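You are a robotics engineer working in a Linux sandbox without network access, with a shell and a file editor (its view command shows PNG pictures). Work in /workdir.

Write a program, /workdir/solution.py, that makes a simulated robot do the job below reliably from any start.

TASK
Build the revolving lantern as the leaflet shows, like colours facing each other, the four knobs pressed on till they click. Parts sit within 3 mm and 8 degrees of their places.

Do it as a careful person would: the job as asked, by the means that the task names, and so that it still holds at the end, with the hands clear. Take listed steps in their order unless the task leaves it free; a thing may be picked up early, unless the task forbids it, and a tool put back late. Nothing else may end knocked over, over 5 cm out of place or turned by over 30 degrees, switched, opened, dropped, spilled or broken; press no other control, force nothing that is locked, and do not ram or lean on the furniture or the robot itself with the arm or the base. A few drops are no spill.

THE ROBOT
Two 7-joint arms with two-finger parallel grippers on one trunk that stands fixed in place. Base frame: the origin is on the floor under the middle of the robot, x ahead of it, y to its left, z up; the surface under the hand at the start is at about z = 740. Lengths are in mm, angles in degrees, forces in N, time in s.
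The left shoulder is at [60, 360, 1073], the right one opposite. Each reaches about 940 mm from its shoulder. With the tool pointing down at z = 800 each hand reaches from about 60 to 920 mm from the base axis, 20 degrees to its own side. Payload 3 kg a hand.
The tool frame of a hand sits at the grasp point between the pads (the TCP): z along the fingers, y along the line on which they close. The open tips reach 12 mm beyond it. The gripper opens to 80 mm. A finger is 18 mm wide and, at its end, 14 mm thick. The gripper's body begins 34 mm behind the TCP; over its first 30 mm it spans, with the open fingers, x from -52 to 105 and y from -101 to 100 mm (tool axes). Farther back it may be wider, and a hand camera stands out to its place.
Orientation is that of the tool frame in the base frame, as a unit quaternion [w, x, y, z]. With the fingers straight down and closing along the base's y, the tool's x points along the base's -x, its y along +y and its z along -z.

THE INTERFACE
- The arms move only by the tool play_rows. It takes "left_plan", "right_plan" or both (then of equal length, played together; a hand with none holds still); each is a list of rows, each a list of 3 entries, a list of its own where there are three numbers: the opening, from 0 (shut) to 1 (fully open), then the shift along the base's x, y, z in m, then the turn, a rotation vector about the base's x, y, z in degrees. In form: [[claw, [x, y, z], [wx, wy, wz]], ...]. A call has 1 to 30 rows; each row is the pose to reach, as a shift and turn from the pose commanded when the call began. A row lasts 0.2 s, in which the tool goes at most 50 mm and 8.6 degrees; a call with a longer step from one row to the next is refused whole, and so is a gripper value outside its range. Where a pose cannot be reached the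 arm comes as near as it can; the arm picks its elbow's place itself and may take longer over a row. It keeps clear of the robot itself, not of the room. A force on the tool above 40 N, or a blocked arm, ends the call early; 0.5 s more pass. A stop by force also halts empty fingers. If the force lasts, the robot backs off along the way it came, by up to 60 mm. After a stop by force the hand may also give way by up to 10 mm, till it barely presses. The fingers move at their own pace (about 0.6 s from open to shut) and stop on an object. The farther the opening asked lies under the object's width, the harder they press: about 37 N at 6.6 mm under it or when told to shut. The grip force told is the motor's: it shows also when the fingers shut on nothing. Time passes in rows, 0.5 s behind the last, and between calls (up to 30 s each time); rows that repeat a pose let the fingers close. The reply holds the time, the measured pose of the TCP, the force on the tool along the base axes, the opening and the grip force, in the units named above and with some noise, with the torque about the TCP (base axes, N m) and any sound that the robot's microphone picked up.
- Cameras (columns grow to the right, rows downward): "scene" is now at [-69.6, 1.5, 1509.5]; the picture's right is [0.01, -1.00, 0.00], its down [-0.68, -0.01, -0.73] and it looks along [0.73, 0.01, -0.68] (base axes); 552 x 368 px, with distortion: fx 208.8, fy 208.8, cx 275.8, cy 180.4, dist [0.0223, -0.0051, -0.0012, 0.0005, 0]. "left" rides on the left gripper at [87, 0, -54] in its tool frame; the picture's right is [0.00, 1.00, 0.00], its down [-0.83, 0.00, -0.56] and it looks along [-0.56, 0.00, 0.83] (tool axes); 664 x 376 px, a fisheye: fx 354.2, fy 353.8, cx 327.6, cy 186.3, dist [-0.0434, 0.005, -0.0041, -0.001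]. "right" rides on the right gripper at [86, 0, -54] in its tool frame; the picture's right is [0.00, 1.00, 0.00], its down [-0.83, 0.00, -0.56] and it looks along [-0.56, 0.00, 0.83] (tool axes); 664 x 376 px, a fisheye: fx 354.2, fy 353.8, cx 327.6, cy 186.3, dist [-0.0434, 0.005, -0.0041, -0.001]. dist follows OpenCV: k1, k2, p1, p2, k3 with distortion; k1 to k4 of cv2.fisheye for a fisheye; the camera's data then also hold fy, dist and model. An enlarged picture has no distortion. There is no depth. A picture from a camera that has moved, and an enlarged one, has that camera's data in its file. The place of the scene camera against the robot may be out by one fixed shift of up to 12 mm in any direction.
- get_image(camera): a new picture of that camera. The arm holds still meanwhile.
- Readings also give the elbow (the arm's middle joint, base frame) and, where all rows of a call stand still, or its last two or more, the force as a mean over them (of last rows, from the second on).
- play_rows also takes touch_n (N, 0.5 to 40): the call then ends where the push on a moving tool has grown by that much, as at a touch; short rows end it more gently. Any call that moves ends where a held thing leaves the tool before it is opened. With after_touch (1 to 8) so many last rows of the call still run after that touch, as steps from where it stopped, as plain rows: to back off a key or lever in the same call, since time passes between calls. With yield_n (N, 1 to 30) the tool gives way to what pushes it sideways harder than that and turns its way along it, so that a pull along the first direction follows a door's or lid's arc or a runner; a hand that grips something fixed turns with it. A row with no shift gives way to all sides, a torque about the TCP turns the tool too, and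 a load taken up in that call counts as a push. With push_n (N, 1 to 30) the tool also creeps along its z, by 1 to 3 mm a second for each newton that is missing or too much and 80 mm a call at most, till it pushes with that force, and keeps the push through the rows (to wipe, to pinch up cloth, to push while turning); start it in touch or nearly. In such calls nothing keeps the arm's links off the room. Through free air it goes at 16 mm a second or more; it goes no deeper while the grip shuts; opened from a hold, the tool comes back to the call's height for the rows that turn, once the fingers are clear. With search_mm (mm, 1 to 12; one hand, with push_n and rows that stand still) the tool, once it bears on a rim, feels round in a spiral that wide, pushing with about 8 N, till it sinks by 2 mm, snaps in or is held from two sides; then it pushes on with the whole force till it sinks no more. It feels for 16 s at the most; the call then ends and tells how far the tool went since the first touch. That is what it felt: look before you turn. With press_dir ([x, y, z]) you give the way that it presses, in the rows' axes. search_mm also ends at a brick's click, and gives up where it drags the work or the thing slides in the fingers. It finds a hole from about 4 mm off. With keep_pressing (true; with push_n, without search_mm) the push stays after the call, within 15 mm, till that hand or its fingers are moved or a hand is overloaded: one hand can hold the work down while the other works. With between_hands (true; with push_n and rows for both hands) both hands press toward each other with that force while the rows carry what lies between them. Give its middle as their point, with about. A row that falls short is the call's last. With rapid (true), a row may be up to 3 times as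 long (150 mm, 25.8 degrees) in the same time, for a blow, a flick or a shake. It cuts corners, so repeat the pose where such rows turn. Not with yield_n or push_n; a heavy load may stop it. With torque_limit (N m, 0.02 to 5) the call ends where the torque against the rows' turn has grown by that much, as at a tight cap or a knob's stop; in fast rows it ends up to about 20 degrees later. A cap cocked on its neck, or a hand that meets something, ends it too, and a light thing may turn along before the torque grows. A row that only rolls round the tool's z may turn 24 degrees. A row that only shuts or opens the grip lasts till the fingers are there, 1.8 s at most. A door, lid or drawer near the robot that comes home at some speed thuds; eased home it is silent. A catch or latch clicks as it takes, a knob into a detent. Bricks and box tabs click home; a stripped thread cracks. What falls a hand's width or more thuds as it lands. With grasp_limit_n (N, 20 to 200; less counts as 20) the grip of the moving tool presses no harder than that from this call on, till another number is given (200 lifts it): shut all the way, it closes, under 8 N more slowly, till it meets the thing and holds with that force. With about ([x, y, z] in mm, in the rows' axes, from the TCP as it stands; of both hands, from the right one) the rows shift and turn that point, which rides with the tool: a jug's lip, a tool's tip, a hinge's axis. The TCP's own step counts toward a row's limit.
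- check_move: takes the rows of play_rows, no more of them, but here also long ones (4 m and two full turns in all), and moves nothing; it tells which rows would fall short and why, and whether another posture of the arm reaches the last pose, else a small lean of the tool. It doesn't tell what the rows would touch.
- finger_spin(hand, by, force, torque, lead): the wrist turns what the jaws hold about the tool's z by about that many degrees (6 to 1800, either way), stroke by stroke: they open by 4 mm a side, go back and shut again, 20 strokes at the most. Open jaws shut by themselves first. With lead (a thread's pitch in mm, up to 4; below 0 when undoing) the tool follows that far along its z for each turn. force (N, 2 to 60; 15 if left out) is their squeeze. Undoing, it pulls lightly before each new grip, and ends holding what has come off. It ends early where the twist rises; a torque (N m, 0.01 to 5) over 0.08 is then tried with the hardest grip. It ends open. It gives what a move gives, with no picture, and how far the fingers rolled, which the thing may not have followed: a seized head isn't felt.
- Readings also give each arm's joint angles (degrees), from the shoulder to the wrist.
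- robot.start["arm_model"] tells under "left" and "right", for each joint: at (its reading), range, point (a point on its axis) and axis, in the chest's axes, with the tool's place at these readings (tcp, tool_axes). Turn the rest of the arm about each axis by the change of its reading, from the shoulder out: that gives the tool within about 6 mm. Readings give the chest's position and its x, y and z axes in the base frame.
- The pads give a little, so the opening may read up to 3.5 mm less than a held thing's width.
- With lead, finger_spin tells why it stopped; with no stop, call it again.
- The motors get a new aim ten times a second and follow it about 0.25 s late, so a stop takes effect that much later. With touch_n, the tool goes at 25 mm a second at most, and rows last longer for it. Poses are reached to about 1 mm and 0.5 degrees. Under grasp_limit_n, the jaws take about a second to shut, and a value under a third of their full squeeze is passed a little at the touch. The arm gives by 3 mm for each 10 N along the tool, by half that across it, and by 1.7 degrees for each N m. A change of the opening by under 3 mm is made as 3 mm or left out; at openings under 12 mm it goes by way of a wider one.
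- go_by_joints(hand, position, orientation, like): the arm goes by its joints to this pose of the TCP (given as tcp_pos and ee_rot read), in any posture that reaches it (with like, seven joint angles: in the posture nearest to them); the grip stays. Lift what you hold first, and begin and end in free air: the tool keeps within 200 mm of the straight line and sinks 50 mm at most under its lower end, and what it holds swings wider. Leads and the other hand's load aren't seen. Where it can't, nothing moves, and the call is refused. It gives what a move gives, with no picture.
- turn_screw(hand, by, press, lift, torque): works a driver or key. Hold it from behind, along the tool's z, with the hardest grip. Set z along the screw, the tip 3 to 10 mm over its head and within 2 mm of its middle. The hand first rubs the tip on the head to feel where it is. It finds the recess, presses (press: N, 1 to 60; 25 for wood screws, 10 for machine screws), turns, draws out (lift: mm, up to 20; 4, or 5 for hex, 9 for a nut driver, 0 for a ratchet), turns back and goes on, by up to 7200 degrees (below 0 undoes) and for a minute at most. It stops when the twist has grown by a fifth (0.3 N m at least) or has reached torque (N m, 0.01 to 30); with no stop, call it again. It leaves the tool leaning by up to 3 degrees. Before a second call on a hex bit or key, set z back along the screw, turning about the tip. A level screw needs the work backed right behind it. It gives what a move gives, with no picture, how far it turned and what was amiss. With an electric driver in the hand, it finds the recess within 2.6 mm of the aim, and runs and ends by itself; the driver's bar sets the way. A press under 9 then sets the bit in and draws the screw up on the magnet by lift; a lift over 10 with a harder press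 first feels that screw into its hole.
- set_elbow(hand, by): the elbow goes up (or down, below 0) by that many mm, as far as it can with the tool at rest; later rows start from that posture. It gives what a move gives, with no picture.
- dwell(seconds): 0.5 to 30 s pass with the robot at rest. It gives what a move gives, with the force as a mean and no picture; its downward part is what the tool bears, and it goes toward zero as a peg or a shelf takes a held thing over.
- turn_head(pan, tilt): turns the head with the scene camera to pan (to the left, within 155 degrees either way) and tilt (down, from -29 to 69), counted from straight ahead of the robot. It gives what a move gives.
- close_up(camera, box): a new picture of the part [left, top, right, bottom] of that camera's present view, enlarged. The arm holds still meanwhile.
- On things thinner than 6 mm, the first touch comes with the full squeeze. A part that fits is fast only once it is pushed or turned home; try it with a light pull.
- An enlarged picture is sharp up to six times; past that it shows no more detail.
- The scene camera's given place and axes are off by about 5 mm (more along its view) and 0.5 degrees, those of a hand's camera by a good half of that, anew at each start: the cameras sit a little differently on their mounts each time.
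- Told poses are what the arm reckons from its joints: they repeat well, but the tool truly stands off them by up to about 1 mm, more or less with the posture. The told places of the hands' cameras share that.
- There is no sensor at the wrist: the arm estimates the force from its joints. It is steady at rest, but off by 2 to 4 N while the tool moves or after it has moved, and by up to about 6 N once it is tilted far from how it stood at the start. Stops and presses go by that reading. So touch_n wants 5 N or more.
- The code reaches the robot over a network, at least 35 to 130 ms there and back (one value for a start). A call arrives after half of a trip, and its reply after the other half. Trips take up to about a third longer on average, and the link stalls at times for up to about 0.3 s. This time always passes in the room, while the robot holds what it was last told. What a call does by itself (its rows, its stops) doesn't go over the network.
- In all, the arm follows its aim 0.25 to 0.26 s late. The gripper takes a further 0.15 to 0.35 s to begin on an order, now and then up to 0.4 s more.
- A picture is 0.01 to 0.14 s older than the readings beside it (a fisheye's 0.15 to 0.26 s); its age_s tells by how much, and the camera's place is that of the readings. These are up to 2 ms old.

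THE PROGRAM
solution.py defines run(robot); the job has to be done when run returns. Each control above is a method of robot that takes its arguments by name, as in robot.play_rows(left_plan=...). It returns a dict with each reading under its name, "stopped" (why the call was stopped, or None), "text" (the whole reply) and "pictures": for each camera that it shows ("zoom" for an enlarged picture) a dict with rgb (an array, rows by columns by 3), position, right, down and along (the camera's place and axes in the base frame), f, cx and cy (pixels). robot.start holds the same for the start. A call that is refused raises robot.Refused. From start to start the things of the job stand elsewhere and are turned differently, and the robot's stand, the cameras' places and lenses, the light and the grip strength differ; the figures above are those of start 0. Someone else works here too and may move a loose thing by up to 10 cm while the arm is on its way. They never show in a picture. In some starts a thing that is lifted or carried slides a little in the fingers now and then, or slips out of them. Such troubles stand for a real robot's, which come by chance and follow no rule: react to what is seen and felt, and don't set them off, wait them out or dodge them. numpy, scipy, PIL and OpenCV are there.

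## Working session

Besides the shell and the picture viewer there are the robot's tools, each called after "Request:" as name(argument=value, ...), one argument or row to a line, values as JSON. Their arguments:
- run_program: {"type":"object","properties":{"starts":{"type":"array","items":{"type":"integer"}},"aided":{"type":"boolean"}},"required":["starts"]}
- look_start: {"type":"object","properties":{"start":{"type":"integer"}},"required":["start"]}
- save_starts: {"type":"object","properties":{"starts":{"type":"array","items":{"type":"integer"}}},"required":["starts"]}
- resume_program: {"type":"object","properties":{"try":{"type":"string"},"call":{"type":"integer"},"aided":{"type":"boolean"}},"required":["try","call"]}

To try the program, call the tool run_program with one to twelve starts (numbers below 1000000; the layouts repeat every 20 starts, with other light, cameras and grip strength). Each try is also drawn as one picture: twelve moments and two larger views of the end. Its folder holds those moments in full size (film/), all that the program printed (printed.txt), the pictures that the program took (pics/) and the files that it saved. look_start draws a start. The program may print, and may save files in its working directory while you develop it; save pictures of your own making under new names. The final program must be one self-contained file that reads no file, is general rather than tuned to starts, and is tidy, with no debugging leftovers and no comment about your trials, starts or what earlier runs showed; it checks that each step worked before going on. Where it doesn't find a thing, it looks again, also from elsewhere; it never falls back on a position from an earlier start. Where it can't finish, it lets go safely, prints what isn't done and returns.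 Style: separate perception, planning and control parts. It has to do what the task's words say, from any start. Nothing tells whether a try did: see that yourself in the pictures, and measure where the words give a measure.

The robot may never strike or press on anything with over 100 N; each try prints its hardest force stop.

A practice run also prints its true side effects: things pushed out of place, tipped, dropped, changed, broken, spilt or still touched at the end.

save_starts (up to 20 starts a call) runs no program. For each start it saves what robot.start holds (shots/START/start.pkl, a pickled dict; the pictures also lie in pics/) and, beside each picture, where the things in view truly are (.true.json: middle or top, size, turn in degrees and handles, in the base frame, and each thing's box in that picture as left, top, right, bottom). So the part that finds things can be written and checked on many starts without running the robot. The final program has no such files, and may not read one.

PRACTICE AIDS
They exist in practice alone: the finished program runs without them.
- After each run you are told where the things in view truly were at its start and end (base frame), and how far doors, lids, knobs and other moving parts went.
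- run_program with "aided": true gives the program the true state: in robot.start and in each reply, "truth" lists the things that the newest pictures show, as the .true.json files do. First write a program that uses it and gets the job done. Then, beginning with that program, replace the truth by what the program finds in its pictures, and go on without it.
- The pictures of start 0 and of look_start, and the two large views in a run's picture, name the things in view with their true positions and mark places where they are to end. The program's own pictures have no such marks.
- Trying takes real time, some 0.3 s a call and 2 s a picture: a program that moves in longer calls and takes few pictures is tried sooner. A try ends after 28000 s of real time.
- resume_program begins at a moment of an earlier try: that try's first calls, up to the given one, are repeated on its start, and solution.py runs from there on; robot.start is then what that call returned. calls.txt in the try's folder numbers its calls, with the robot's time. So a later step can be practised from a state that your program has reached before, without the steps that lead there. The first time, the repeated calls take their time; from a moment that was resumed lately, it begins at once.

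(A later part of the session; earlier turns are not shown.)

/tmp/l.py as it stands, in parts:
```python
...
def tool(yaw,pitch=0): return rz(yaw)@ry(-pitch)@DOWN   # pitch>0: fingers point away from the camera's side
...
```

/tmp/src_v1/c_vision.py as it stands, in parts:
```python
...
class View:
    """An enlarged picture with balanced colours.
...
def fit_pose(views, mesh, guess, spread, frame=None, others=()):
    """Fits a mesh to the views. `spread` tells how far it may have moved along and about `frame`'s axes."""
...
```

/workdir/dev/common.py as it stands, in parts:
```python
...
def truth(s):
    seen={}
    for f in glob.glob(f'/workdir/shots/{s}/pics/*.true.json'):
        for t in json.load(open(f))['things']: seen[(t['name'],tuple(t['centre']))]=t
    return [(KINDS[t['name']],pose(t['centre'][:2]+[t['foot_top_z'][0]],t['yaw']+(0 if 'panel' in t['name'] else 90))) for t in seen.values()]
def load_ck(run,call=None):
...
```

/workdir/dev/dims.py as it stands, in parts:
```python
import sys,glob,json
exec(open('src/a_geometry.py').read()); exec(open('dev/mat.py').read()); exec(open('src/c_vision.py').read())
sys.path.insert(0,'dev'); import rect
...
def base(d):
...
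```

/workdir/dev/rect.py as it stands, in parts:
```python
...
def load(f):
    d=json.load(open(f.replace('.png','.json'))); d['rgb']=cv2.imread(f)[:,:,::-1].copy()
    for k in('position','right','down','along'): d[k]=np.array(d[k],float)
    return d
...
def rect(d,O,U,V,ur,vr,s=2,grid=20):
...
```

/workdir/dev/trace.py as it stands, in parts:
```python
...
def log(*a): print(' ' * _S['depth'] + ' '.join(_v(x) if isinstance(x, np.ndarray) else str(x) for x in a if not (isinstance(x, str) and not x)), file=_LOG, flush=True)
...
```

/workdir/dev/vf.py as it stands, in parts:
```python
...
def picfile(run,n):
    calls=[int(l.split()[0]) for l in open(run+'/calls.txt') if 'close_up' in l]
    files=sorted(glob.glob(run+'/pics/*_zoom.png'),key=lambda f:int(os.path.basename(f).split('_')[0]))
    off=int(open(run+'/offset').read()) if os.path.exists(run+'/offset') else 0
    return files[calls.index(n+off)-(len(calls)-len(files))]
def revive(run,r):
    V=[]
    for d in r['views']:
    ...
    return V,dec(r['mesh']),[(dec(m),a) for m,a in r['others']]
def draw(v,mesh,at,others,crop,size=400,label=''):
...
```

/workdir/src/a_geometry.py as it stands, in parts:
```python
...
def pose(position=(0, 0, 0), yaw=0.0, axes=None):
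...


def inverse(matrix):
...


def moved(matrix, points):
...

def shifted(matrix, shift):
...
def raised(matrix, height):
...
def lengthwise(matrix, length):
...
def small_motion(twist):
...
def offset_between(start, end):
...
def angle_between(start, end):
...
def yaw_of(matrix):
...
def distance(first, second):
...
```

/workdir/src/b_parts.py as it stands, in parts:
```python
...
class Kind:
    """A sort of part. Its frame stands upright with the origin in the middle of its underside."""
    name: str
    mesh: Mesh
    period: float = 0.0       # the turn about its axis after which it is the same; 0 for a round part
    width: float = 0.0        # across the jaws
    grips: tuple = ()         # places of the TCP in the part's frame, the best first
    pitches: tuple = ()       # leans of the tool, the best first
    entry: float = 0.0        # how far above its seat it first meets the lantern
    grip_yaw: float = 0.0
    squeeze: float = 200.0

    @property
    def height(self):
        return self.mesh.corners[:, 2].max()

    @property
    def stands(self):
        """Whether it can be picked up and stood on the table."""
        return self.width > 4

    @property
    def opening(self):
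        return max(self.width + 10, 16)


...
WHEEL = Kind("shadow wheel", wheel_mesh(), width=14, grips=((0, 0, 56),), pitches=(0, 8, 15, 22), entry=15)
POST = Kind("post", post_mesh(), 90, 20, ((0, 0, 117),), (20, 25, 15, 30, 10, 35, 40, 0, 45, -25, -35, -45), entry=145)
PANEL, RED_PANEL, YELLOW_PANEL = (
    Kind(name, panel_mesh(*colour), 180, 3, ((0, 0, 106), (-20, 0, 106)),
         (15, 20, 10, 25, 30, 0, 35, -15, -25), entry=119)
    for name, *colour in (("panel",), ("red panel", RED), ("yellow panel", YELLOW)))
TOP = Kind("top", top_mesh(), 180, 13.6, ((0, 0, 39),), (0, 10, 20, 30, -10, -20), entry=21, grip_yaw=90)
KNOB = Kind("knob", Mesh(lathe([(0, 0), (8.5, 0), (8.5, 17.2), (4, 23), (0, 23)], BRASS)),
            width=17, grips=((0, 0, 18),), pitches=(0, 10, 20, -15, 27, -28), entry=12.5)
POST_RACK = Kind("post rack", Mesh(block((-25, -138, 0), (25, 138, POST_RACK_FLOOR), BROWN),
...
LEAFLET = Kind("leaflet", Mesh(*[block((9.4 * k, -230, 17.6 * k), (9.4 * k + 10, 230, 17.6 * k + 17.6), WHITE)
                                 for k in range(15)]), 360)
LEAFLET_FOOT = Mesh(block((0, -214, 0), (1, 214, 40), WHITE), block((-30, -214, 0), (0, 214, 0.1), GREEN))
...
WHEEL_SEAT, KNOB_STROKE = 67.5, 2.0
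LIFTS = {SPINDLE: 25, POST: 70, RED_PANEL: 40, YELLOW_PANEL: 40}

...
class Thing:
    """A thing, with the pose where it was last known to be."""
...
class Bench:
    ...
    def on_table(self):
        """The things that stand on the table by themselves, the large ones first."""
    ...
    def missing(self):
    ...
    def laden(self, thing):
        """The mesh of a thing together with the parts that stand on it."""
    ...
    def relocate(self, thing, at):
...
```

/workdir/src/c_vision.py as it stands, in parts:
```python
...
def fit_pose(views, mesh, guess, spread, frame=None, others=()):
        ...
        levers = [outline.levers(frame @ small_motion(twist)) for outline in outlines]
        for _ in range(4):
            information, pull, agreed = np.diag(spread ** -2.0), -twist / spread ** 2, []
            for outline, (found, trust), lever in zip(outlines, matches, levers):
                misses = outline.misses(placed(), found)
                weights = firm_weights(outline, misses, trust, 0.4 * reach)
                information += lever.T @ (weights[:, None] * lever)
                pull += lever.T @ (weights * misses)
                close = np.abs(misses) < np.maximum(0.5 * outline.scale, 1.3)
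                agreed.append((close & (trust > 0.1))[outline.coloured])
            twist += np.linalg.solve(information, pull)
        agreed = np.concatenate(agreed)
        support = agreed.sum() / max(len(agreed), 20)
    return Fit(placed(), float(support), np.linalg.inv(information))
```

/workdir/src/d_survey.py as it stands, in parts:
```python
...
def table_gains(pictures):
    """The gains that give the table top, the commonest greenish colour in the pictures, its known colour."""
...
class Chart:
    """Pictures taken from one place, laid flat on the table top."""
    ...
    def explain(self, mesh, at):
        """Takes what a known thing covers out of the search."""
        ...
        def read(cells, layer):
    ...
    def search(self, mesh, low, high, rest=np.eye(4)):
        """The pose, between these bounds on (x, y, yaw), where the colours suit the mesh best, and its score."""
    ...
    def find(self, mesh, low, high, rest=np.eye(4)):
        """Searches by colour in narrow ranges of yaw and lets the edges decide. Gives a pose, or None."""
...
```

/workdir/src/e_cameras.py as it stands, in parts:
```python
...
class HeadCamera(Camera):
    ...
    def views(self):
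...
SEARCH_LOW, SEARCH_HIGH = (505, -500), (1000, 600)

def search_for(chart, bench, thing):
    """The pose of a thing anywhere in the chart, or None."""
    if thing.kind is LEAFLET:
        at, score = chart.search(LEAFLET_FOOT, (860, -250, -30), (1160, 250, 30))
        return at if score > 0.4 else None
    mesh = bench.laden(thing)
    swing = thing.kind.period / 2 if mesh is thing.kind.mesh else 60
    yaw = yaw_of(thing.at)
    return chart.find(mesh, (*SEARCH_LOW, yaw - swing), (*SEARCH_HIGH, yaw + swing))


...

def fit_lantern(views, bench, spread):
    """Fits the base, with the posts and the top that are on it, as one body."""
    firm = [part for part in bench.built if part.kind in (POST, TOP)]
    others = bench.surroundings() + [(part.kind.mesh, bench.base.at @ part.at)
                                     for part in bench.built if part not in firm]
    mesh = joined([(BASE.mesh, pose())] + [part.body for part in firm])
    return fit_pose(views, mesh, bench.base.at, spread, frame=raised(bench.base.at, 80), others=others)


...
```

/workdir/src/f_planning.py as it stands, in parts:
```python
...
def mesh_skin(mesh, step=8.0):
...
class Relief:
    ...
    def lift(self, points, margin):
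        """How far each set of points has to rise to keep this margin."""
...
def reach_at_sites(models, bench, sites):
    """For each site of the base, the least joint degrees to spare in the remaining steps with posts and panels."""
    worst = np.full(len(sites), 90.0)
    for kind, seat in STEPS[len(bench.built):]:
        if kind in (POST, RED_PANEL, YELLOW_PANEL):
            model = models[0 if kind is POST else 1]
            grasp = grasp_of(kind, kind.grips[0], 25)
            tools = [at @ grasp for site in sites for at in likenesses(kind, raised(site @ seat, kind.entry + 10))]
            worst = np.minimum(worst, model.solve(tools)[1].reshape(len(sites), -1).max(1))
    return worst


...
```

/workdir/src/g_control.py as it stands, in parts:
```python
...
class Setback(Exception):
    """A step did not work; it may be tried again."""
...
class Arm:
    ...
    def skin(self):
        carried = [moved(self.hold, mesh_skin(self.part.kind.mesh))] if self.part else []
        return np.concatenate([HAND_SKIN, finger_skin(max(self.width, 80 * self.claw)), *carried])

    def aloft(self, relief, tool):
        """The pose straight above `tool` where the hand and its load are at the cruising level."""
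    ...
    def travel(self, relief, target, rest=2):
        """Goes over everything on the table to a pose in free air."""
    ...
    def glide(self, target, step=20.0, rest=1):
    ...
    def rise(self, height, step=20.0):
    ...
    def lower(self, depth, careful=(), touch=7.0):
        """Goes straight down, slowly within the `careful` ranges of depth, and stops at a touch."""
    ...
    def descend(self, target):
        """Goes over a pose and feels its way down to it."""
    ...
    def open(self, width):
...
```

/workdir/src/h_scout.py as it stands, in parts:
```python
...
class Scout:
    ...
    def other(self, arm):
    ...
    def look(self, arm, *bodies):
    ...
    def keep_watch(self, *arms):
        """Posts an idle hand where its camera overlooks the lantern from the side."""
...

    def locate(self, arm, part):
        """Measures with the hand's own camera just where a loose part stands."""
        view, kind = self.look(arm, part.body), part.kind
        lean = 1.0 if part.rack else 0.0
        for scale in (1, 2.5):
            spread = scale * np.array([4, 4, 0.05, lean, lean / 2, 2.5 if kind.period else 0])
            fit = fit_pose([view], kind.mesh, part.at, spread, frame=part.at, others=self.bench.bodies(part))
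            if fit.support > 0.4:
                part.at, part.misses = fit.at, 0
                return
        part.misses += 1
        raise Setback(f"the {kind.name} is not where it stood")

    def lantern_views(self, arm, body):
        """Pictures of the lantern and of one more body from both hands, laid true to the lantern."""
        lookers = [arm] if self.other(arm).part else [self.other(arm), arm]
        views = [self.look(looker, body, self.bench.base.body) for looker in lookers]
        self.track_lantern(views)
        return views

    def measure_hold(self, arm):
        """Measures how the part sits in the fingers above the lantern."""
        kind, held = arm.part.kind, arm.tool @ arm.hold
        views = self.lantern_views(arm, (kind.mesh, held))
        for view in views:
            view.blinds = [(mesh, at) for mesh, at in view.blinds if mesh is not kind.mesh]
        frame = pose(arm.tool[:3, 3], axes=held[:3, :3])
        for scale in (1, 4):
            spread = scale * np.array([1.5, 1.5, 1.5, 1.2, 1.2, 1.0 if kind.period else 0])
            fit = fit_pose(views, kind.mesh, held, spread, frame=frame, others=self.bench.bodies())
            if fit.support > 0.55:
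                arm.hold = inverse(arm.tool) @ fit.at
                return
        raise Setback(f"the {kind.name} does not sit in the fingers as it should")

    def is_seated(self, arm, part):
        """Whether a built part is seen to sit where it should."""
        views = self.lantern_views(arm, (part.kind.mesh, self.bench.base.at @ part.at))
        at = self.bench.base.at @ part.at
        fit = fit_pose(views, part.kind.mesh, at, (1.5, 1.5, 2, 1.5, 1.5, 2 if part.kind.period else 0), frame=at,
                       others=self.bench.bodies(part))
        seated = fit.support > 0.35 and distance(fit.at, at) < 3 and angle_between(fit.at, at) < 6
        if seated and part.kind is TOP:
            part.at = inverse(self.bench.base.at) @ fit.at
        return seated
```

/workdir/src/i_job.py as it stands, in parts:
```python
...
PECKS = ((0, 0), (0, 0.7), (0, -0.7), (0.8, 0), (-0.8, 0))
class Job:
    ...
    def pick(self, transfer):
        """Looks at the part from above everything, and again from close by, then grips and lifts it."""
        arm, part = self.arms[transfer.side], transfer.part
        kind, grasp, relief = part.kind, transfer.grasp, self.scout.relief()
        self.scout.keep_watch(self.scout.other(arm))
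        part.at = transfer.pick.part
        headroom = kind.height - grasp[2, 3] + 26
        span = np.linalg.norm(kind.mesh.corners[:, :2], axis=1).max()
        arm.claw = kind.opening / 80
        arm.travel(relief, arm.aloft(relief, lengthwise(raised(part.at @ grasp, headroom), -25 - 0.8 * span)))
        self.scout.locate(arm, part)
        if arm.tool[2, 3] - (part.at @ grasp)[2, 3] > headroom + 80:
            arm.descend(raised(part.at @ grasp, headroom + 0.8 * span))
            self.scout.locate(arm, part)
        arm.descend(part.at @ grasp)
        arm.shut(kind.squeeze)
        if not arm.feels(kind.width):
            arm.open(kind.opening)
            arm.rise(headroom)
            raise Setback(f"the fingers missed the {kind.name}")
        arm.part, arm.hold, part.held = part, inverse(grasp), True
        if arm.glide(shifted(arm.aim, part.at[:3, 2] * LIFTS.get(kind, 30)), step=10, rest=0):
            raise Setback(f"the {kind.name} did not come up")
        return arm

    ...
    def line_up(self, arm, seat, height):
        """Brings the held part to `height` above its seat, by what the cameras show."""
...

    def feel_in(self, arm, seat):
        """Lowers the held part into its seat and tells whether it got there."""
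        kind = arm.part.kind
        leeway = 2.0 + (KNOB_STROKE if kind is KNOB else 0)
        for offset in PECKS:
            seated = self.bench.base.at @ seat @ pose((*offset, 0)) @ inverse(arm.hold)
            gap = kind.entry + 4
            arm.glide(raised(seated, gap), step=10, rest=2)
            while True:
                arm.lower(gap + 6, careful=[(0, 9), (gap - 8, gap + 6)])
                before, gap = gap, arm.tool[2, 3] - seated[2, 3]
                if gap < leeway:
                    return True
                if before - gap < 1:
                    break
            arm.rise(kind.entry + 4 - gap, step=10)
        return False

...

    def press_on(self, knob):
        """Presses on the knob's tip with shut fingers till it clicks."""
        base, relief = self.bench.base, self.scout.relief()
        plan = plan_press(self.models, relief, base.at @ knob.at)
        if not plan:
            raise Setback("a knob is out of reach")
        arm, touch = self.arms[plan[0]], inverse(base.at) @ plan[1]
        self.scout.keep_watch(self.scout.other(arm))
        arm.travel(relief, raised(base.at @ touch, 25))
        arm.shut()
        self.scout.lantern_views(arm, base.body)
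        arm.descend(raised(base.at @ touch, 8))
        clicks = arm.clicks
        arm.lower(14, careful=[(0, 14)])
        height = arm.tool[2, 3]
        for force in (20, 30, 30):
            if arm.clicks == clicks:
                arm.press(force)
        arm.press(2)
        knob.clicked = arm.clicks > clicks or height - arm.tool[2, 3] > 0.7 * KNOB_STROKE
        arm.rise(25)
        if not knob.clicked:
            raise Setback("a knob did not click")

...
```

```bash
cd /workdir && export OMP_NUM_THREADS=1 && python3 dev/vf.py 020_start4 32 33 99 226 -s410 && cp /tmp/m.png /tmp/m1.png && python3 dev/vf.py 020_start6 60 -s410 -c && python3 -c "
import cv2,numpy as np
a=cv2.imread('/tmp/m1.png'); b=cv2.imread('/tmp/m.png'); a[410:820,820:1230]=cv2.resize(np.hstack([b[:,100:310],b[:,510:720]]),(410,410)); cv2.imwrite('/tmp/m.png',a)"; sed 's/ *||.*//' runs/020_start4/log.txt | grep -v "lantern \[[0-9]*\] sup" | grep -B28 -m1 "F226" | cut -c1-125
```

```text
  #335 R n4 c0.00 (-6.7 0.0 -6.9) > (688.0 -0.8 1015.1) w3.4 F(-1 1 2)
  F219 lantern [336, 337] sup 0.62 d (1.0 -0.4 0.0 0 0.0 -0.1) [707.9 62.9 740.0|-11.5 t0.0]
  F222 yellow panel [336, 337] sup 0.61 d (0.8 -0.4 -0.1 0 0.1 0) [695.7 -1.5 909.2|-11.6 t0.3]
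  feel_in right [0.0 -65.0 27.0|0.0 t0.0]
   #338 R n5 c0.00 (-0.4 0.1 -19.1) > (686.2 0.5 1001.8) w3.4 F(-5 1 10)
   #339 R n22 c0.00 (0.0 0.0 -129.0) touch=7.0 > (687.0 1.5 967.4) w3.4 F(-3 4 0) STOP
   #340 R n20 c0.00 (0.0 0.0 -100.4) touch=7.0 > (687.8 1.1 965.3) w3.4 F(-2 4 1) STOP
   #341 R n20 c0.00 (0.0 0.0 -98.3) touch=7.0 > (687.3 0.8 964.8) w3.4 F(-2 4 0) STOP
   #342 R n7 c0.00 (0.0 0.0 31.2) > (687.0 0.1 995.4) w3.4 F(-2 -0 -2)
   #343 R n4 c0.00 (0.6 -0.5 0.2) > (687.8 -1.1 995.3) w3.4 F(-2 1 -1)
   #344 R n22 c0.00 (0.0 0.0 -129.0) touch=7.0 > (687.6 -0.7 981.9) w3.4 F(-2 1 -0) STOP
   #345 R n21 c0.00 (0.0 0.0 -114.9) touch=7.0 > (687.5 0.0 965.1) w3.4 F(-2 3 -0) STOP
   #346 R n20 c0.00 (0.0 0.0 -98.1) touch=7.0 > (687.4 0.0 965.0) w3.4 F(-2 2 0) STOP
   #347 R n7 c0.00 (0.0 0.0 31.0) > (688.2 -0.9 995.6) w3.4 F(-2 1 -2)
   #348 R n4 c0.00 (-0.5 -0.8 0.1) > (687.2 -2.0 995.4) w3.4 F(-1 2 -1)
   #349 R n22 c0.00 (0.0 0.0 -129.0) touch=7.0 > (686.9 -1.9 981.4) w3.4 F(-2 1 1) STOP
   #350 R n21 c0.00 (0.0 0.0 -114.4) touch=7.0 > (686.7 -0.7 980.9) w3.4 F(-2 0 -0) STOP
   #351 R n5 c0.00 (0.0 0.0 15.1) > (687.8 -2.0 996.0) w3.4 F(-3 0 -2)
   #352 R n4 c0.00 (0.9 0.8 0) > (688.0 -1.4 996.2) w3.4 F(-3 0 -1)
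   #353 R n22 c0.00 (0.0 0.0 -129.0) touch=7.0 > (688.8 -0.7 965.5) w3.4 F(-3 3 0) STOP
   #354 R n20 c0.00 (0.0 0.0 -98.5) touch=7.0 > (688.4 -0.6 965.0) w3.4 F(-2 2 1) STOP
   #355 R n7 c0.00 (0.0 0.0 31.0) > (688.2 -1.4 996.3) w3.4 F(-2 2 -2)
   #356 R n4 c0.00 (-1.7 0.6 -0.1) > (686.5 -0.2 995.8) w3.4 F(-1 2 -1)
   #357 R n22 c0.00 (0.0 0.0 -129.0) touch=7.0 > (687.3 0.1 964.7) w3.4 F(-2 1 2) STOP
   #358 R n20 c0.00 (0.0 0.0 -97.7) touch=7.0 > (686.8 0.5 963.8) w3.4 F(-3 2 2) STOP
   #359 R n7 c0.00 (0.0 0.0 32.2) > (686.9 -0.1 995.9) w3.4 F(-1 -1 -2)
  #360 R n4 c0.00 (0.0 0.0 19.2) > (686.6 -0.3 1014.9) w3.4 F(-2 0 -1)
  F223 lantern [361, 362] sup 0.55 d (4.2 -6.7 0.0 0 0 2.1) [712.2 56.2 740.0|-9.4 t0.0]
  F226 yellow panel [361, 362] sup 0.23 d (2.9 -0.5 0.5 -0.5 -0.8 0.1) [696.8 -1.5 909.4|-11.6 t1.0]
```

View /tmp/m.png

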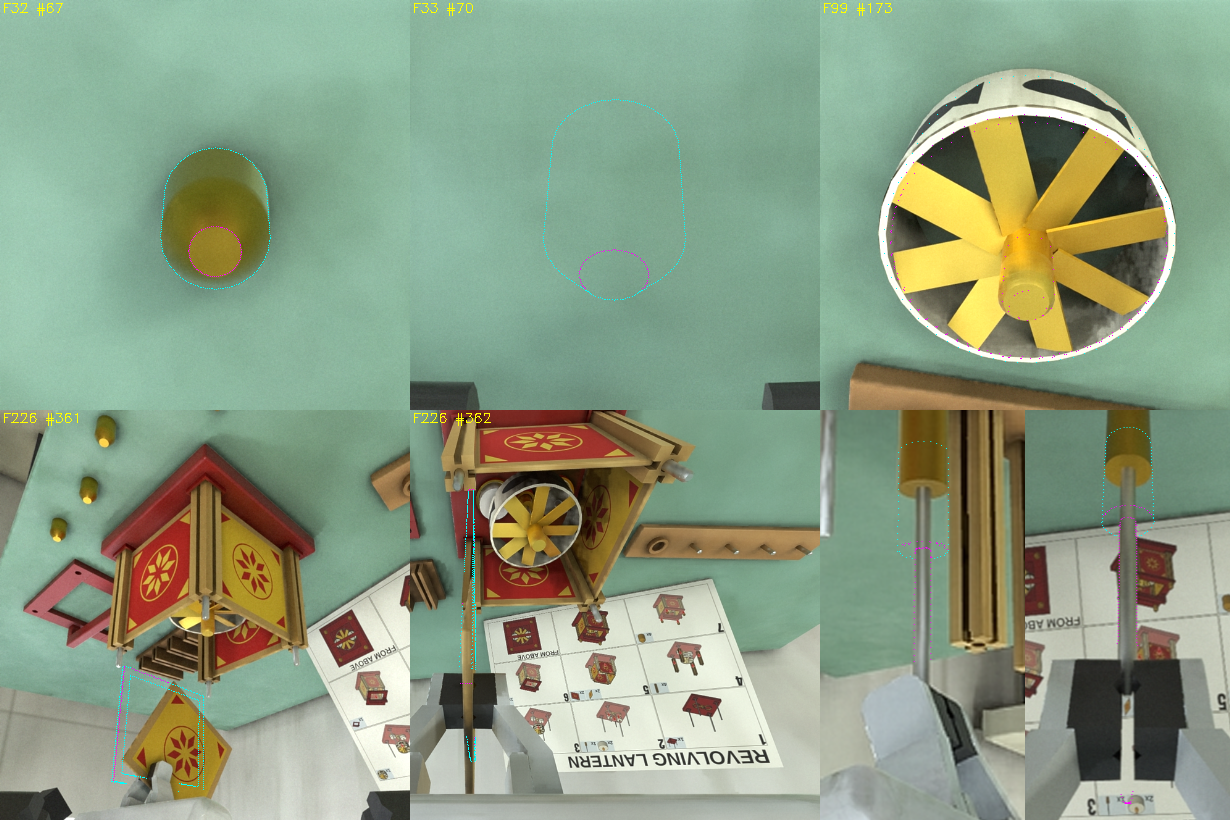

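```bash
cd /workdir && export OMP_NUM_THREADS=1 && sed 's/ *||.*//' runs/020_start4/log.txt | grep -v "lantern \[[0-9]*\] sup" | grep -B14 -m1 "F222" | cut -c1-125; sed 's/ *||.*//' runs/020_start6/log.txt | grep -B8 -m1 "#88 " | cut -c1-120;  python3 dev/vf.py 020_start4 218 222 -s310 -c; cp /tmp/m.png /tmp/m1.png; grep -h "panel \[[0-9]*\] sup" runs/020_start[34]/log.txt runs/018*/log.txt | cut -c1-100 | grep "^  F"
```

```text
 pick right yellow panel[819.8 -279.8 750.0|-11.1 t1.8] pitch 15 g[  0.   0. 106.] ease 0.99/0.98
  #326 R n16 c0.20 (94.1 -410.7 51.3) > (800.6 -281.9 961.3) w16.4 F(-2 -0 1)
  F213 yellow panel [327] sup 0.05 d (4.4 9.6 0.3 -1.4 0.3 2.1) [824.2 -270.2 750.3|-8.9 t0.4]
  F214 yellow panel [327] sup 0.53 d (-9.5 17.1 0.5 0.6 -0.5 8.3) [810.3 -262.7 750.5|-2.8 t2.5]
  #328 R n4 c0.20 (8.7 14.5 0.0) > (809.5 -267.4 960.8) w16.4 F(-2 0 0)
  #329 R n6 c0.20 (0.0 0.0 -104.6) touch=7.0 > (809.7 -267.0 856.2) w16.4 F(-0 1 0)
  #330 R n2 c0.00 (0.0 0.0 0.0) grasp=200.0 > (809.7 -267.3 856.4) w3.4 F(-1 1 -0)
  #331 R n5 c0.00 (-0.4 -1.7 40.0) > (809.2 -268.6 896.4) w3.4 F(-2 2 -2)
 insert right [0.0 -65.0 27.0|0.0 t0.0]
  #332 R n15 c0.00 (-114.6 268.3 125.7) > (694.0 -0.6 1021.9) w3.4 F(-2 0 1)
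  F215 lantern [333, 334] sup 0.63 d (-0.3 0.1 0 0 0.0 -0.1) [706.9 63.4 740.0|-11.4 t0.0]
  F218 yellow panel [333, 334] sup 0.65 d (6.3 0.4 0.2 0.1 0.1 -0.1) [700.8 -0.1 916.1|-11.5 t0.3]
  #335 R n4 c0.00 (-6.7 0.0 -6.9) > (688.0 -0.8 1015.1) w3.4 F(-1 1 2)
  F219 lantern [336, 337] sup 0.62 d (1.0 -0.4 0.0 0 0.0 -0.1) [707.9 62.9 740.0|-11.5 t0.0]
  F222 yellow panel [336, 337] sup 0.61 d (0.8 -0.4 -0.1 0 0.1 0) [695.7 -1.5 909.2|-11.6 t0.3]
 pick left spindle[868.1 241.7 752.0|6.5 t0.0] pitch 20 g[ 0.  0. 80.] ease 0.63/0.99
  #82 L n13 c0.20 (134.8 176.9 108.1) > (861.5 234.3 930.4) w16.3 F(0 1 0)
  F56 spindle [83] sup 0.68 d (0.9 0.3 0.0 0.2 -0.1 0) [869.0 242.0 752.0|51.5 t0.2]
  #84 L n3 c0.20 (7.3 8.1 0.0) > (868.9 241.9 930.2) w16.3 F(-0 0 -0)
  #85 L n5 c0.20 (0.0 0.0 -98.4) touch=7.0 > (868.6 241.6 832.7) w16.3 F(1 -0 0)
  #86 L n2 c0.00 (0.0 0.0 0.0) grasp=200.0 > (868.7 241.6 832.7) w4.4 F(1 -0 0)
  #87 L n4 c0.00 (0 -0.1 25.0) > (868.4 241.6 857.1) w2.6 F(1 1 -0)
 insert left [0.0 0.0 22.0|0.0 t0.0]
  #88 L n16 c0.00 (-148.6 -221.7 138.7) > (720.2 20.2 996.2) w2.6 F(-0 0 -0)
  F131 red panel [246] sup 0.64 d (-1.5 -2.2 0.1 -0.6 0.6 0.6) [887.5 -110.8 750.1|-16.3 t2.7] || sd
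  F144 red panel [266] sup 0.44 d (1.1 -5.5 0.2 0.1 -0.1 -3.8) [863.6 -204.2 750.2|-18.2 t2.5] || sd
  F157 yellow panel [286] sup 0.57 d (-1.2 -0.6 0 0.7 -0.2 -1.9) [874.1 -155.2 750.0|-18.5 t2.6] || 
  F170 yellow panel [304] sup 0.41 d (-1.4 -1.3 -0.1 0.0 -0.1 0.9) [846.6 -248.6 750.0|-15.7 t1.9] |
  F172 red panel [273] sup 0.79 d (1.0 -0.5 0.0 0.1 -0.1 -0.5) [848.5 -138.4 750.0|-11.7 t1.7] || sd
  F185 red panel [291] sup 0.91 d (1.2 2.1 -0.1 2.2 -0.2 -0.5) [830.1 -230.4 749.9|-11.5 t0.4] || sd
  F198 yellow panel [309] sup 0.39 d (-4.3 5.6 0.1 -0.4 -0.2 3.1) [833.8 -179.5 750.2|-8.0 t1.5] || 
  F199 yellow panel [309] sup 0.46 d (-11.5 14.5 0.4 3.3 -1.1 4.1) [826.6 -170.7 750.4|-7.1 t5.3] ||
  F213 yellow panel [327] sup 0.05 d (4.4 9.6 0.3 -1.4 0.3 2.1) [824.2 -270.2 750.3|-8.9 t0.4] || sd
  F214 yellow panel [327] sup 0.53 d (-9.5 17.1 0.5 0.6 -0.5 8.3) [810.3 -262.7 750.5|-2.8 t2.5] || 
  F138 red panel [249] sup 0.56 d (-1.8 -3.3 0.1 -0.5 0.3 0) [873.0 -202.3 750.2|-30.2 t2.8] || sd (
  F151 red panel [269] sup 0.35 d (-0.7 -5.0 0.2 0.3 -0.2 -3.6) [825.7 -287.8 750.2|-33.7 t1.6] || s
  F152 red panel [269] sup 0.46 d (-0.9 -2.6 0.1 0.9 -1.1 -3.8) [825.6 -285.4 750.1|-33.9 t0.9] || s
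  F177 yellow panel [313] sup 0.53 d (-2.0 1.1 0 0.7 -0.5 2.0) [848.6 -239.7 750.0|-28.2 t2.4] || sd
  F190 yellow panel [334] sup 0.55 d (-1.6 0.1 0 0.6 -0.5 1.2) [800.9 -324.6 750.0|-28.9 t2.5] || sd
```

View /tmp/m.png

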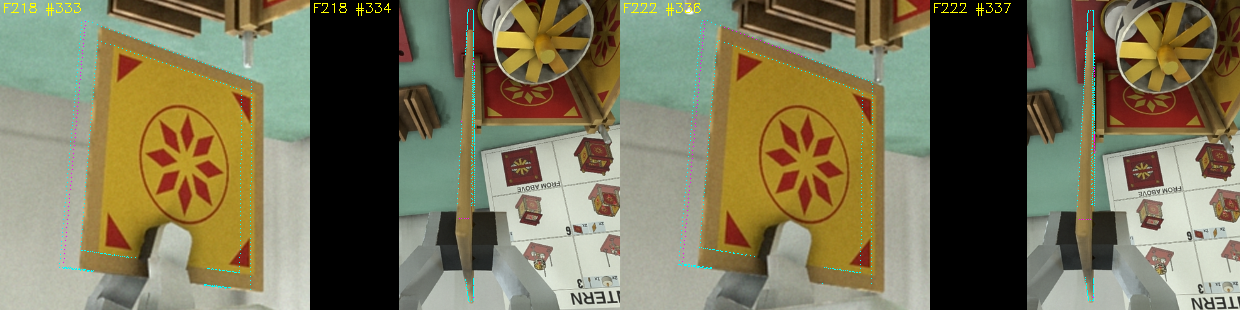

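```bash
cd /workdir && export OMP_NUM_THREADS=1
python3 - <<'E'
p='src/c_vision.py'; s=open(p).read()
s=s.replace("np.maximum(0.5 * outline.scale, 1.3)","np.maximum(0.7 * outline.scale, 1.3)")
open(p,'w').write(s)

p='src/e_cameras.py'; s=open(p).read()
a=s.index("def search_for("); b=s.index("def fit_lantern")
s=s[:a]+'''def search_for(chart, bench, thing, nearby=False):
    """The pose of a thing, near where it last stood or anywhere in the chart, or None."""
    if thing.kind is LEAFLET:
        at, score = chart.search(LEAFLET_FOOT, (860, -250, -30), (1160, 250, 30))
        return at if score > 0.4 else None
    mesh, place, yaw = bench.laden(thing), thing.at[:2, 3], yaw_of(thing.at)
    if nearby:
        swing = 5 if thing.kind.period else 0
        return chart.find(mesh, (*place - 22, yaw - swing), (*place + 22, yaw + swing))
    swing = thing.kind.period / 2 if mesh is thing.kind.mesh else 60
    return chart.find(mesh, (*SEARCH_LOW, yaw - swing), (*SEARCH_HIGH, yaw + swing))


def find_lost(views, bench):
    """Finds what it can of the lost things: where they last stood, or else anywhere in the views."""
    chart = Chart(views)
    for blind in views[0].blinds:
        chart.explain(*blind)
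    for thing in bench.on_table():
        if not thing.lost:
            chart.explain(bench.laden(thing), thing.at)
    for nearby in (True, False):
        for thing in bench.missing():
            at = search_for(chart, bench, thing, nearby) if thing.at.any(1)[2] and not nearby or thing.at[0, 3] else None
            if at is not None:
                bench.relocate(thing, at)
                chart.explain(bench.laden(thing), at)


def fit_loose(view, bench, part):
    """Fits a part that stands on the table or in its rack, near where it is believed to be."""
    lean = 1.0 if part.rack else 0.0
    spread = np.array([3, 3, 0, lean, lean / 2, 2 if part.kind.period else 0])
    others = bench.bodies(part)
    fits = [fit_pose([view], part.kind.mesh, part.at, scale * spread + (0, 0, 0.7, 0, 0, 0), part.at, others)
            for scale in (1, 3)]
    fit = fits[1] if fits[1].support > fits[0].support + 0.08 else fits[0]
    fit.at[2, 3] = part.at[2, 3]
    return fit


def fit_held(views, bench, kind, tool, held):
    """Fits a part between the fingers; unless it is just as believed, it may have slid down or swung round."""
    frame = pose(tool[:3, 3], axes=held[:3, :3]) @ pose(yaw=kind.grip_yaw)
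    twist, others = 1.0 if kind.period else 0, bench.bodies()
    best = fit_pose(views, kind.mesh, held, (1.5, 1.5, 1.5, 1.2, 1.2, twist), frame, others)
    to_beat = best.support + 0.08
    for drop, swing in ((0, 0), (8, 0), (18, 0), (0, 12), (0, -12), (0, 24), (0, -24), (0, 36), (0, -36)):
        if best.support > 0.8 or (swing and best.support > 0.65):
            break
        guess = frame @ small_motion(np.array([0, 0, -drop, 0, swing, 0])) @ inverse(frame) @ held
        fit = fit_pose(views, kind.mesh, guess, (6, 1.5, 5, 1.2, 4, twist), frame, others)
        if fit.support > to_beat:
            best, to_beat = fit, fit.support
    return best


'''+s[b:]
s=s.replace("            at = search_for(chart, bench, thing, nearby) if thing.at.any(1)[2] and not nearby or thing.at[0, 3] else None\n","            at = search_for(chart, bench, thing, nearby)\n")
s=s.replace('''    if nearby:
        swing = 5''','''    if nearby and not place.any():
        return None
    if nearby:
        swing = 5''')
open(p,'w').write(s)

p='src/h_scout.py'; s=open(p).read()
a=s.index("    def locate("); b=s.index("    def lantern_views")
s=s[:a]+'''    def locate(self, arm, part):
        """Measures with the hand's own camera just where a loose part stands."""
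        fit = fit_loose(self.look(arm, part.body), self.bench, part)
        if fit.support < 0.4:
            part.misses += 1
            raise Setback(f"the {part.kind.name} is not where it stood")
        part.at, part.misses = fit.at, 0

'''+s[b:]
a=s.index("        frame = pose(arm.tool[:3, 3], axes=held"); b=s.index("    def is_seated")
s=s[:a]+'''        fit = fit_held(views, self.bench, kind, arm.tool, held)
        if fit.support < 0.45:
            raise Setback(f"the {kind.name} does not sit in the fingers as it should")
        arm.hold = inverse(arm.tool) @ fit.at

'''+s[b:]
open(p,'w').write(s)

p='src/i_job.py'; s=open(p).read()
a=s.index("    def feel_in("); b=s.index("    def press_on")
s=s[:a]+'''    def sink(self, arm, seated, until):
        """Lowers the held part till it is `until` mm above its seat or stays stuck; gives the height that is left."""
        entry, gap = arm.part.kind.entry, arm.tool[2, 3] - seated[2, 3]
        while True:
            stopped = arm.lower(gap - until, careful=[(gap - entry - 4, gap - entry + 5), (gap - 8, gap + 6)])
            before, gap = gap, arm.tool[2, 3] - seated[2, 3]
            if not stopped or gap < arm.part.kind.proud or before - gap < 1:
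                return gap

    def feel_in(self, arm, seat):
        """Lowers the held part into its seat and tells whether it got there."""
        kind, hold = arm.part.kind, arm.hold
        for offset in PECKS:
            seated = self.bench.base.at @ seat @ pose((*offset, 0)) @ inverse(hold)
            arm.glide(raised(seated, arm.aim[2, 3] - seated[2, 3]), rest=2)
            gap = self.sink(arm, seated, kind.entry - 5)
            if kind in PANELS:
                self.scout.measure_hold(arm)
                if angle_between(hold, arm.hold) > 1.5 or distance(hold, arm.hold) > 3:
                    return False
            if gap < kind.entry - 3.5:
                return self.sink(arm, seated, -6) < kind.proud
            arm.rise(kind.entry + 4 - gap, step=10)
        return False

    def insert(self, arm, seat):
        kind, relief = arm.part.kind, self.scout.relief()

        def seated():
            return self.bench.base.at @ seat @ inverse(arm.hold)

        hover = kind.entry + 9
        hover += max(relief.lift(moved(raised(self.bench.base.at @ seat, hover), mesh_skin(kind.mesh)), 4.5), 0)
        self.scout.keep_watch(self.scout.other(arm))
        arm.travel(relief, arm.aloft(relief, raised(seated(), hover + SLIDE_ALLOWANCE)))
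        self.scout.measure_hold(arm)
        arm.descend(raised(seated(), hover))
        for _ in range(3):
            self.line_up(arm, seat, hover)
            if self.feel_in(arm, seat):
                return
            arm.rise(seated()[2, 3] + hover - arm.aim[2, 3])
        raise Setback(f"the {kind.name} would not go in")

'''+s[b:]
s=s.replace('''        arm.travel(relief, arm.aloft(relief, lengthwise(raised(part.at @ grasp, headroom), -25 - 0.8 * span)))
''','''        lookout = lengthwise(raised(part.at @ grasp, headroom), -25 - 0.8 * span)
        if kind in PANELS:
            across = part.at[:3, 1]
            lookout = shifted(lookout, 80 * across * np.sign(across @ (arm.model.shoulder - part.at[:3, 3])))
        arm.travel(relief, arm.aloft(relief, lookout))
''')
s=s.replace("if arm.tool[2, 3] - (part.at @ grasp)[2, 3] > headroom + 80:","if kind not in PANELS and arm.tool[2, 3] - (part.at @ grasp)[2, 3] > headroom + 80:")
open(p,'w').write(s)

p='src/b_parts.py'; s=open(p).read()
s=s.replace("    squeeze: float = 200.0\n","    squeeze: float = 200.0\n    proud: float = 2.0        # how far above its seat it may stay when it is set in lightly\n")
s=s.replace("pitches=(0, 10, 20, -15, 27, -28), entry=12.5)","pitches=(0, 10, 20, -15, 27, -28), entry=12.5, proud=4.0)")
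s=s.replace('TOP = Kind("top"','PANELS = (RED_PANEL, YELLOW_PANEL)\nTOP = Kind("top"')
s=s.replace("LIFTS = {","SLIDE_ALLOWANCE = 20.0        # how far a part may have slid down in the fingers unnoticed\nLIFTS = {")
open(p,'w').write(s)
p='src/f_planning.py'; s=open(p).read()
s=s.replace("kind in (POST, RED_PANEL, YELLOW_PANEL)","kind in (POST, *PANELS)")
open(p,'w').write(s)
E
cat > dev/h1.py <<'E'
exec(open('/workdir/dev/vf.py').read().split("if __name__")[0])
class B:
    def __init__(s,o): s.o=o
    def bodies(s,*a): return s.o
for run in sys.argv[1:]:
    run=glob.glob('/workdir/runs/'+run+'*')[0]; F=fits(run); last=None
    for k,r in enumerate(F):
        if r and len(r['views'])==2 and isinstance(r['mesh'],str) and r['mesh']!='BASE' and np.allclose(r['spread'][:5],(1.5,1.5,1.5,1.2,1.2)):
            V,m,o=revive(run,r); t=time.time(); kind=globals()[r['mesh']]
            old=fit_pose(V,m,r['guess'],r['spread'],r['frame'],o)
            f=fit_held(V,B(o),kind,r['frame'],r['guess'])
            d=offset_between(old.at,f.at)
            print(k,kind.name[:6],'%.2f'%old.support,*(('-> %.2f'%f.support,offset_between(r['guess'],f.at).round(1),'%.1fs'%(time.time()-t),'\n') if np.abs(d).max()>.01 else ()),end='; ')
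    print()
E
python3 dev/h1.py 020_start4 020_start6 020_start3 018
```

```text
62 tea li 0.84; 66 tea li 0.75; 76 tea li 0.84; 80 tea li 0.86; 89 spindl 0.90; 93 spindl 0.71; 127 shadow 0.82; 131 shadow 0.82; 140 post 0.65; 149 post 0.73; 158 post 0.89; 167 post 0.84; 176 red pa 0.95; 180 red pa 0.94; 189 red pa 0.91; 193 red pa 0.86; 203 yellow 0.57 -> 0.88 [12.8 -1.3  0.3  0.5  0.8  0.1] 1.0s 
; 208 yellow 0.79; 218 yellow 0.65 -> 0.92 [16.4 -1.7  0.1  0.4  0.1  0.1] 1.0s 
; 222 yellow 0.62 -> 0.83 [10.9 -2.7 -0.2  0.2  0.   0.3] 1.0s 
; 226 yellow 0.24 -> 0.79 [ 61.  -12.   26.2  -6.3 -31.1   0.4] 3.4s 
; 239 yellow 0.26 -> 0.81 [ 61.9  -9.1  26.2  -4.6 -31.3   0.3] 3.5s 
; 
33 tea li 0.86; 37 tea li 0.77; 47 tea li 0.86; 51 tea li 0.83; 60 spindl 0.29 -> 0.91 [ -0.1  -1.2 -18.7   0.1   0.2   0. ] 0.6s 
; 74 spindl 0.29 -> 0.93 [  1.3  -1.8 -18.7   0.   -0.8   0. ] 0.6s 
; 88 spindl 0.29 -> 0.93 [  2.9  -1.7 -19.7  -0.3  -1.8  -0. ] 0.6s 
; 102 spindl 0.24 -> 0.96 [  6.2  -1.7 -19.8  -0.3  -3.8  -0. ] 0.6s 
; 116 spindl 0.24 -> 0.95 [  6.3  -2.  -19.5  -0.3  -4.2   0. ] 0.6s 
; 
45 tea li 0.88; 49 tea li 0.68; 59 tea li 0.82; 63 tea li 0.84; 72 spindl 0.83; 76 spindl 0.69; 86 shadow 0.63; 90 shadow 0.74; 99 post 0.75; 108 post 0.69; 117 post 0.80; 126 post 0.79; 135 red pa 0.93; 139 red pa 0.96; 148 red pa 0.90; 152 red pa 0.90; 161 yellow 0.91; 165 yellow 0.96; 174 yellow 0.94; 178 yellow 0.95; 188 top 0.83 -> 0.82 [-1.   0.5  0.5  0.1 -0.5 -0.1] 0.7s 
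; 198 knob 0.88; 202 knob 0.80; 215 knob 0.90; 219 knob 0.77; 232 knob 1.00; 236 knob 0.96; 249 knob 0.98; 253 knob 0.98; 
52 tea li 0.79; 56 tea li 0.77; 66 tea li 0.80; 70 tea li 0.86; 79 spindl 0.77; 83 spindl 0.74; 93 shadow 0.80; 97 shadow 0.76; 106 post 0.68; 115 post 0.75; 124 post 0.82; 133 post 0.82; 142 red pa 0.82; 146 red pa 0.84; 156 red pa 0.84; 160 red pa 0.83; 164 red pa 0.84; 168 red pa 0.85; 172 red pa 0.86; 181 yellow 0.95; 185 yellow 0.98; 194 yellow 0.95; 198 yellow 0.93; 208 top 0.81; 218 knob 0.86; 222 knob 0.81; 232 knob 0.92; 236 knob 0.71; 
```

```bash
cd /workdir && export OMP_NUM_THREADS=1 && python3 - <<'E'
p='src/g_control.py'; s=open(p).read()
s=s.replace('''        carried = [moved(self.hold, mesh_skin(self.part.kind.mesh))] if self.part else []
''','''        """Points on the hand and its load, in the tool frame; the load may hang lower than believed."""
        carried = [moved(self.hold @ pose((0, 0, -drop)), mesh_skin(self.part.kind.mesh))
                   for drop in (0, SLIDE_ALLOWANCE) if self.part]
''')
open(p,'w').write(s)
E
cat > dev/h2.py <<'E'
"""h2.py RUN... : replay every look_round of the runs from its checkpoint and print the errors against the layout's truth"""
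exec(open('/workdir/dev/vf.py').read().split("if __name__")[0])
import re
def head_views(run,job,ck):
    L=[l.split() for l in open(run+'/calls.txt')]; n=[int(l[0]) for l in L if 'close_up' in l and int(l[0])>ck][:2]
    off=int(open(run+'/offset').read()) if os.path.exists(run+'/offset') else 0
    P=[rect.load(picfile(run,k-off)) for k in n]; h=job.scout.head
    V=[View(p,h.gains if h.gains is not None else table_gains(P)) for p in P]
    for v in V: v.camera=v.told@h.error
    return V
if __name__=='__main__':
  for name in sys.argv[1:]:
    run=glob.glob('/workdir/runs/'+name+'*')[0]; T=truth(int(run.split('start')[-1])%20)
    for ck in [int(x) for x in re.findall(r'== CK (\d+) built 0.*\nlook_round',open(run+'/log.txt').read())][:2]:
        job=load_ck(name,ck); b=job.bench; V=head_views(run,job,ck); t=time.time()
        for th in b.on_table(): th.lost=True
        find_lost(V,b)
        print(name,ck,'%.1fs'%(time.time()-t),[th.kind.name for th in b.missing()],*['%s:%.0f'%(th.kind.name[:3],min([distance(th.at,a) for k,a in T if k.name[-5:]==th.kind.name[-5:]]+[99])) for th in [b.base]+b.loose])
E
python3 dev/h2.py 020_start8 020_start4 020_start6 020_start3 018; cat > /tmp/t.py <<'E'
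exec(open('/workdir/dev/vf.py').read().split("if __name__")[0])
class B:
    def __init__(s,o): s.o=o
    def bodies(s,*a): return s.o
run='/workdir/runs/020_start4'; F=fits(run)
for k in (98,99,111):
    r=F[k]; V,m,o=revive(run,r); f=fit_loose(V[0],B(o),Thing(WHEEL,r['guess'])); print(f.support,f.at[:3,3],V[0].rgb.max((0,1)))
    f=fit_pose(V,m,f.at,(2,2,3,0,0,0),others=o); print(f.support,f.at[:3,3])
cv2.imwrite('/tmp/m.png',draw(V[0],m,f.at,o,True,700))
E
python3 /tmp/t.py
```

```text
020_start8 2 7.5s [] bas:15 top:14 sha:17 tea:16 tea:17 kno:15 kno:14 kno:99 kno:99 spi:19 pos:19 pos:18 pos:18 pos:17 pan:16 pan:15 pan:16 pan:14
020_start8 28 2.1s [] bas:1 top:2 sha:2 tea:2 tea:2 kno:1 kno:0 kno:99 kno:99 spi:3 pos:3 pos:2 pos:2 pos:2 pan:4 pan:3 pan:3 pan:3
020_start4 2 6.5s [] bas:23 top:22 sha:23 tea:22 tea:23 kno:21 kno:71 kno:21 kno:44 spi:24 pos:25 pos:25 pos:25 pos:24 pan:26 pan:22 pan:26 pan:22
020_start4 28 2.0s [] bas:3 top:2 sha:3 tea:4 tea:3 kno:3 kno:92 kno:3 kno:64 spi:3 pos:4 pos:4 pos:4 pos:4 pan:4 pan:1 pan:4 pan:1
020_start6 2 7.7s [] bas:14 top:11 sha:13 tea:11 tea:13 kno:13 kno:12 kno:99 kno:90 spi:18 pos:18 pos:18 pos:18 pos:18 pan:16 pan:14 pan:15 pan:13
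020_start6 30 2.0s [] bas:1 top:1 sha:1 tea:2 tea:2 kno:0 kno:0 kno:99 kno:79 spi:1 pos:1 pos:1 pos:2 pos:2 pan:3 pan:4 pan:1 pan:4
020_start3 2 6.7s [] bas:14 top:14 sha:12 tea:10 tea:10 kno:12 kno:99 kno:12 kno:99 spi:14 pos:14 pos:13 pos:13 pos:12 pan:17 pan:17 pan:17 pan:16
020_start3 28 2.0s [] bas:1 top:1 sha:1 tea:3 tea:2 kno:1 kno:99 kno:1 kno:99 spi:2 pos:2 pos:2 pos:2 pos:2 pan:3 pan:2 pan:4 pan:2
018 2 6.4s [] bas:17 top:18 sha:17 tea:16 tea:16 kno:79 kno:15 kno:15 kno:99 spi:17 pos:17 pos:17 pos:17 pos:17 pan:19 pan:20 pan:20 pan:22
018 30 2.0s [] bas:1 top:1 sha:1 tea:2 tea:2 kno:69 kno:1 kno:1 kno:99 spi:1 pos:0 pos:1 pos:1 pos:1 pan:2 pan:4 pan:3 pan:5
1.0 [713.07 293.93 740.  ] [0.91 0.89 0.81]
1.0 [713.01 293.94 742.64]
0.9850746268656716 [713.24 293.9  740.  ] [0.95 0.95 0.87]
0.9850746268656716 [713.2  293.91 742.55]
1.0 [712.95 293.83 740.01] [0.86 0.86 0.79]
1.0 [712.91 293.84 742.4 ]
```

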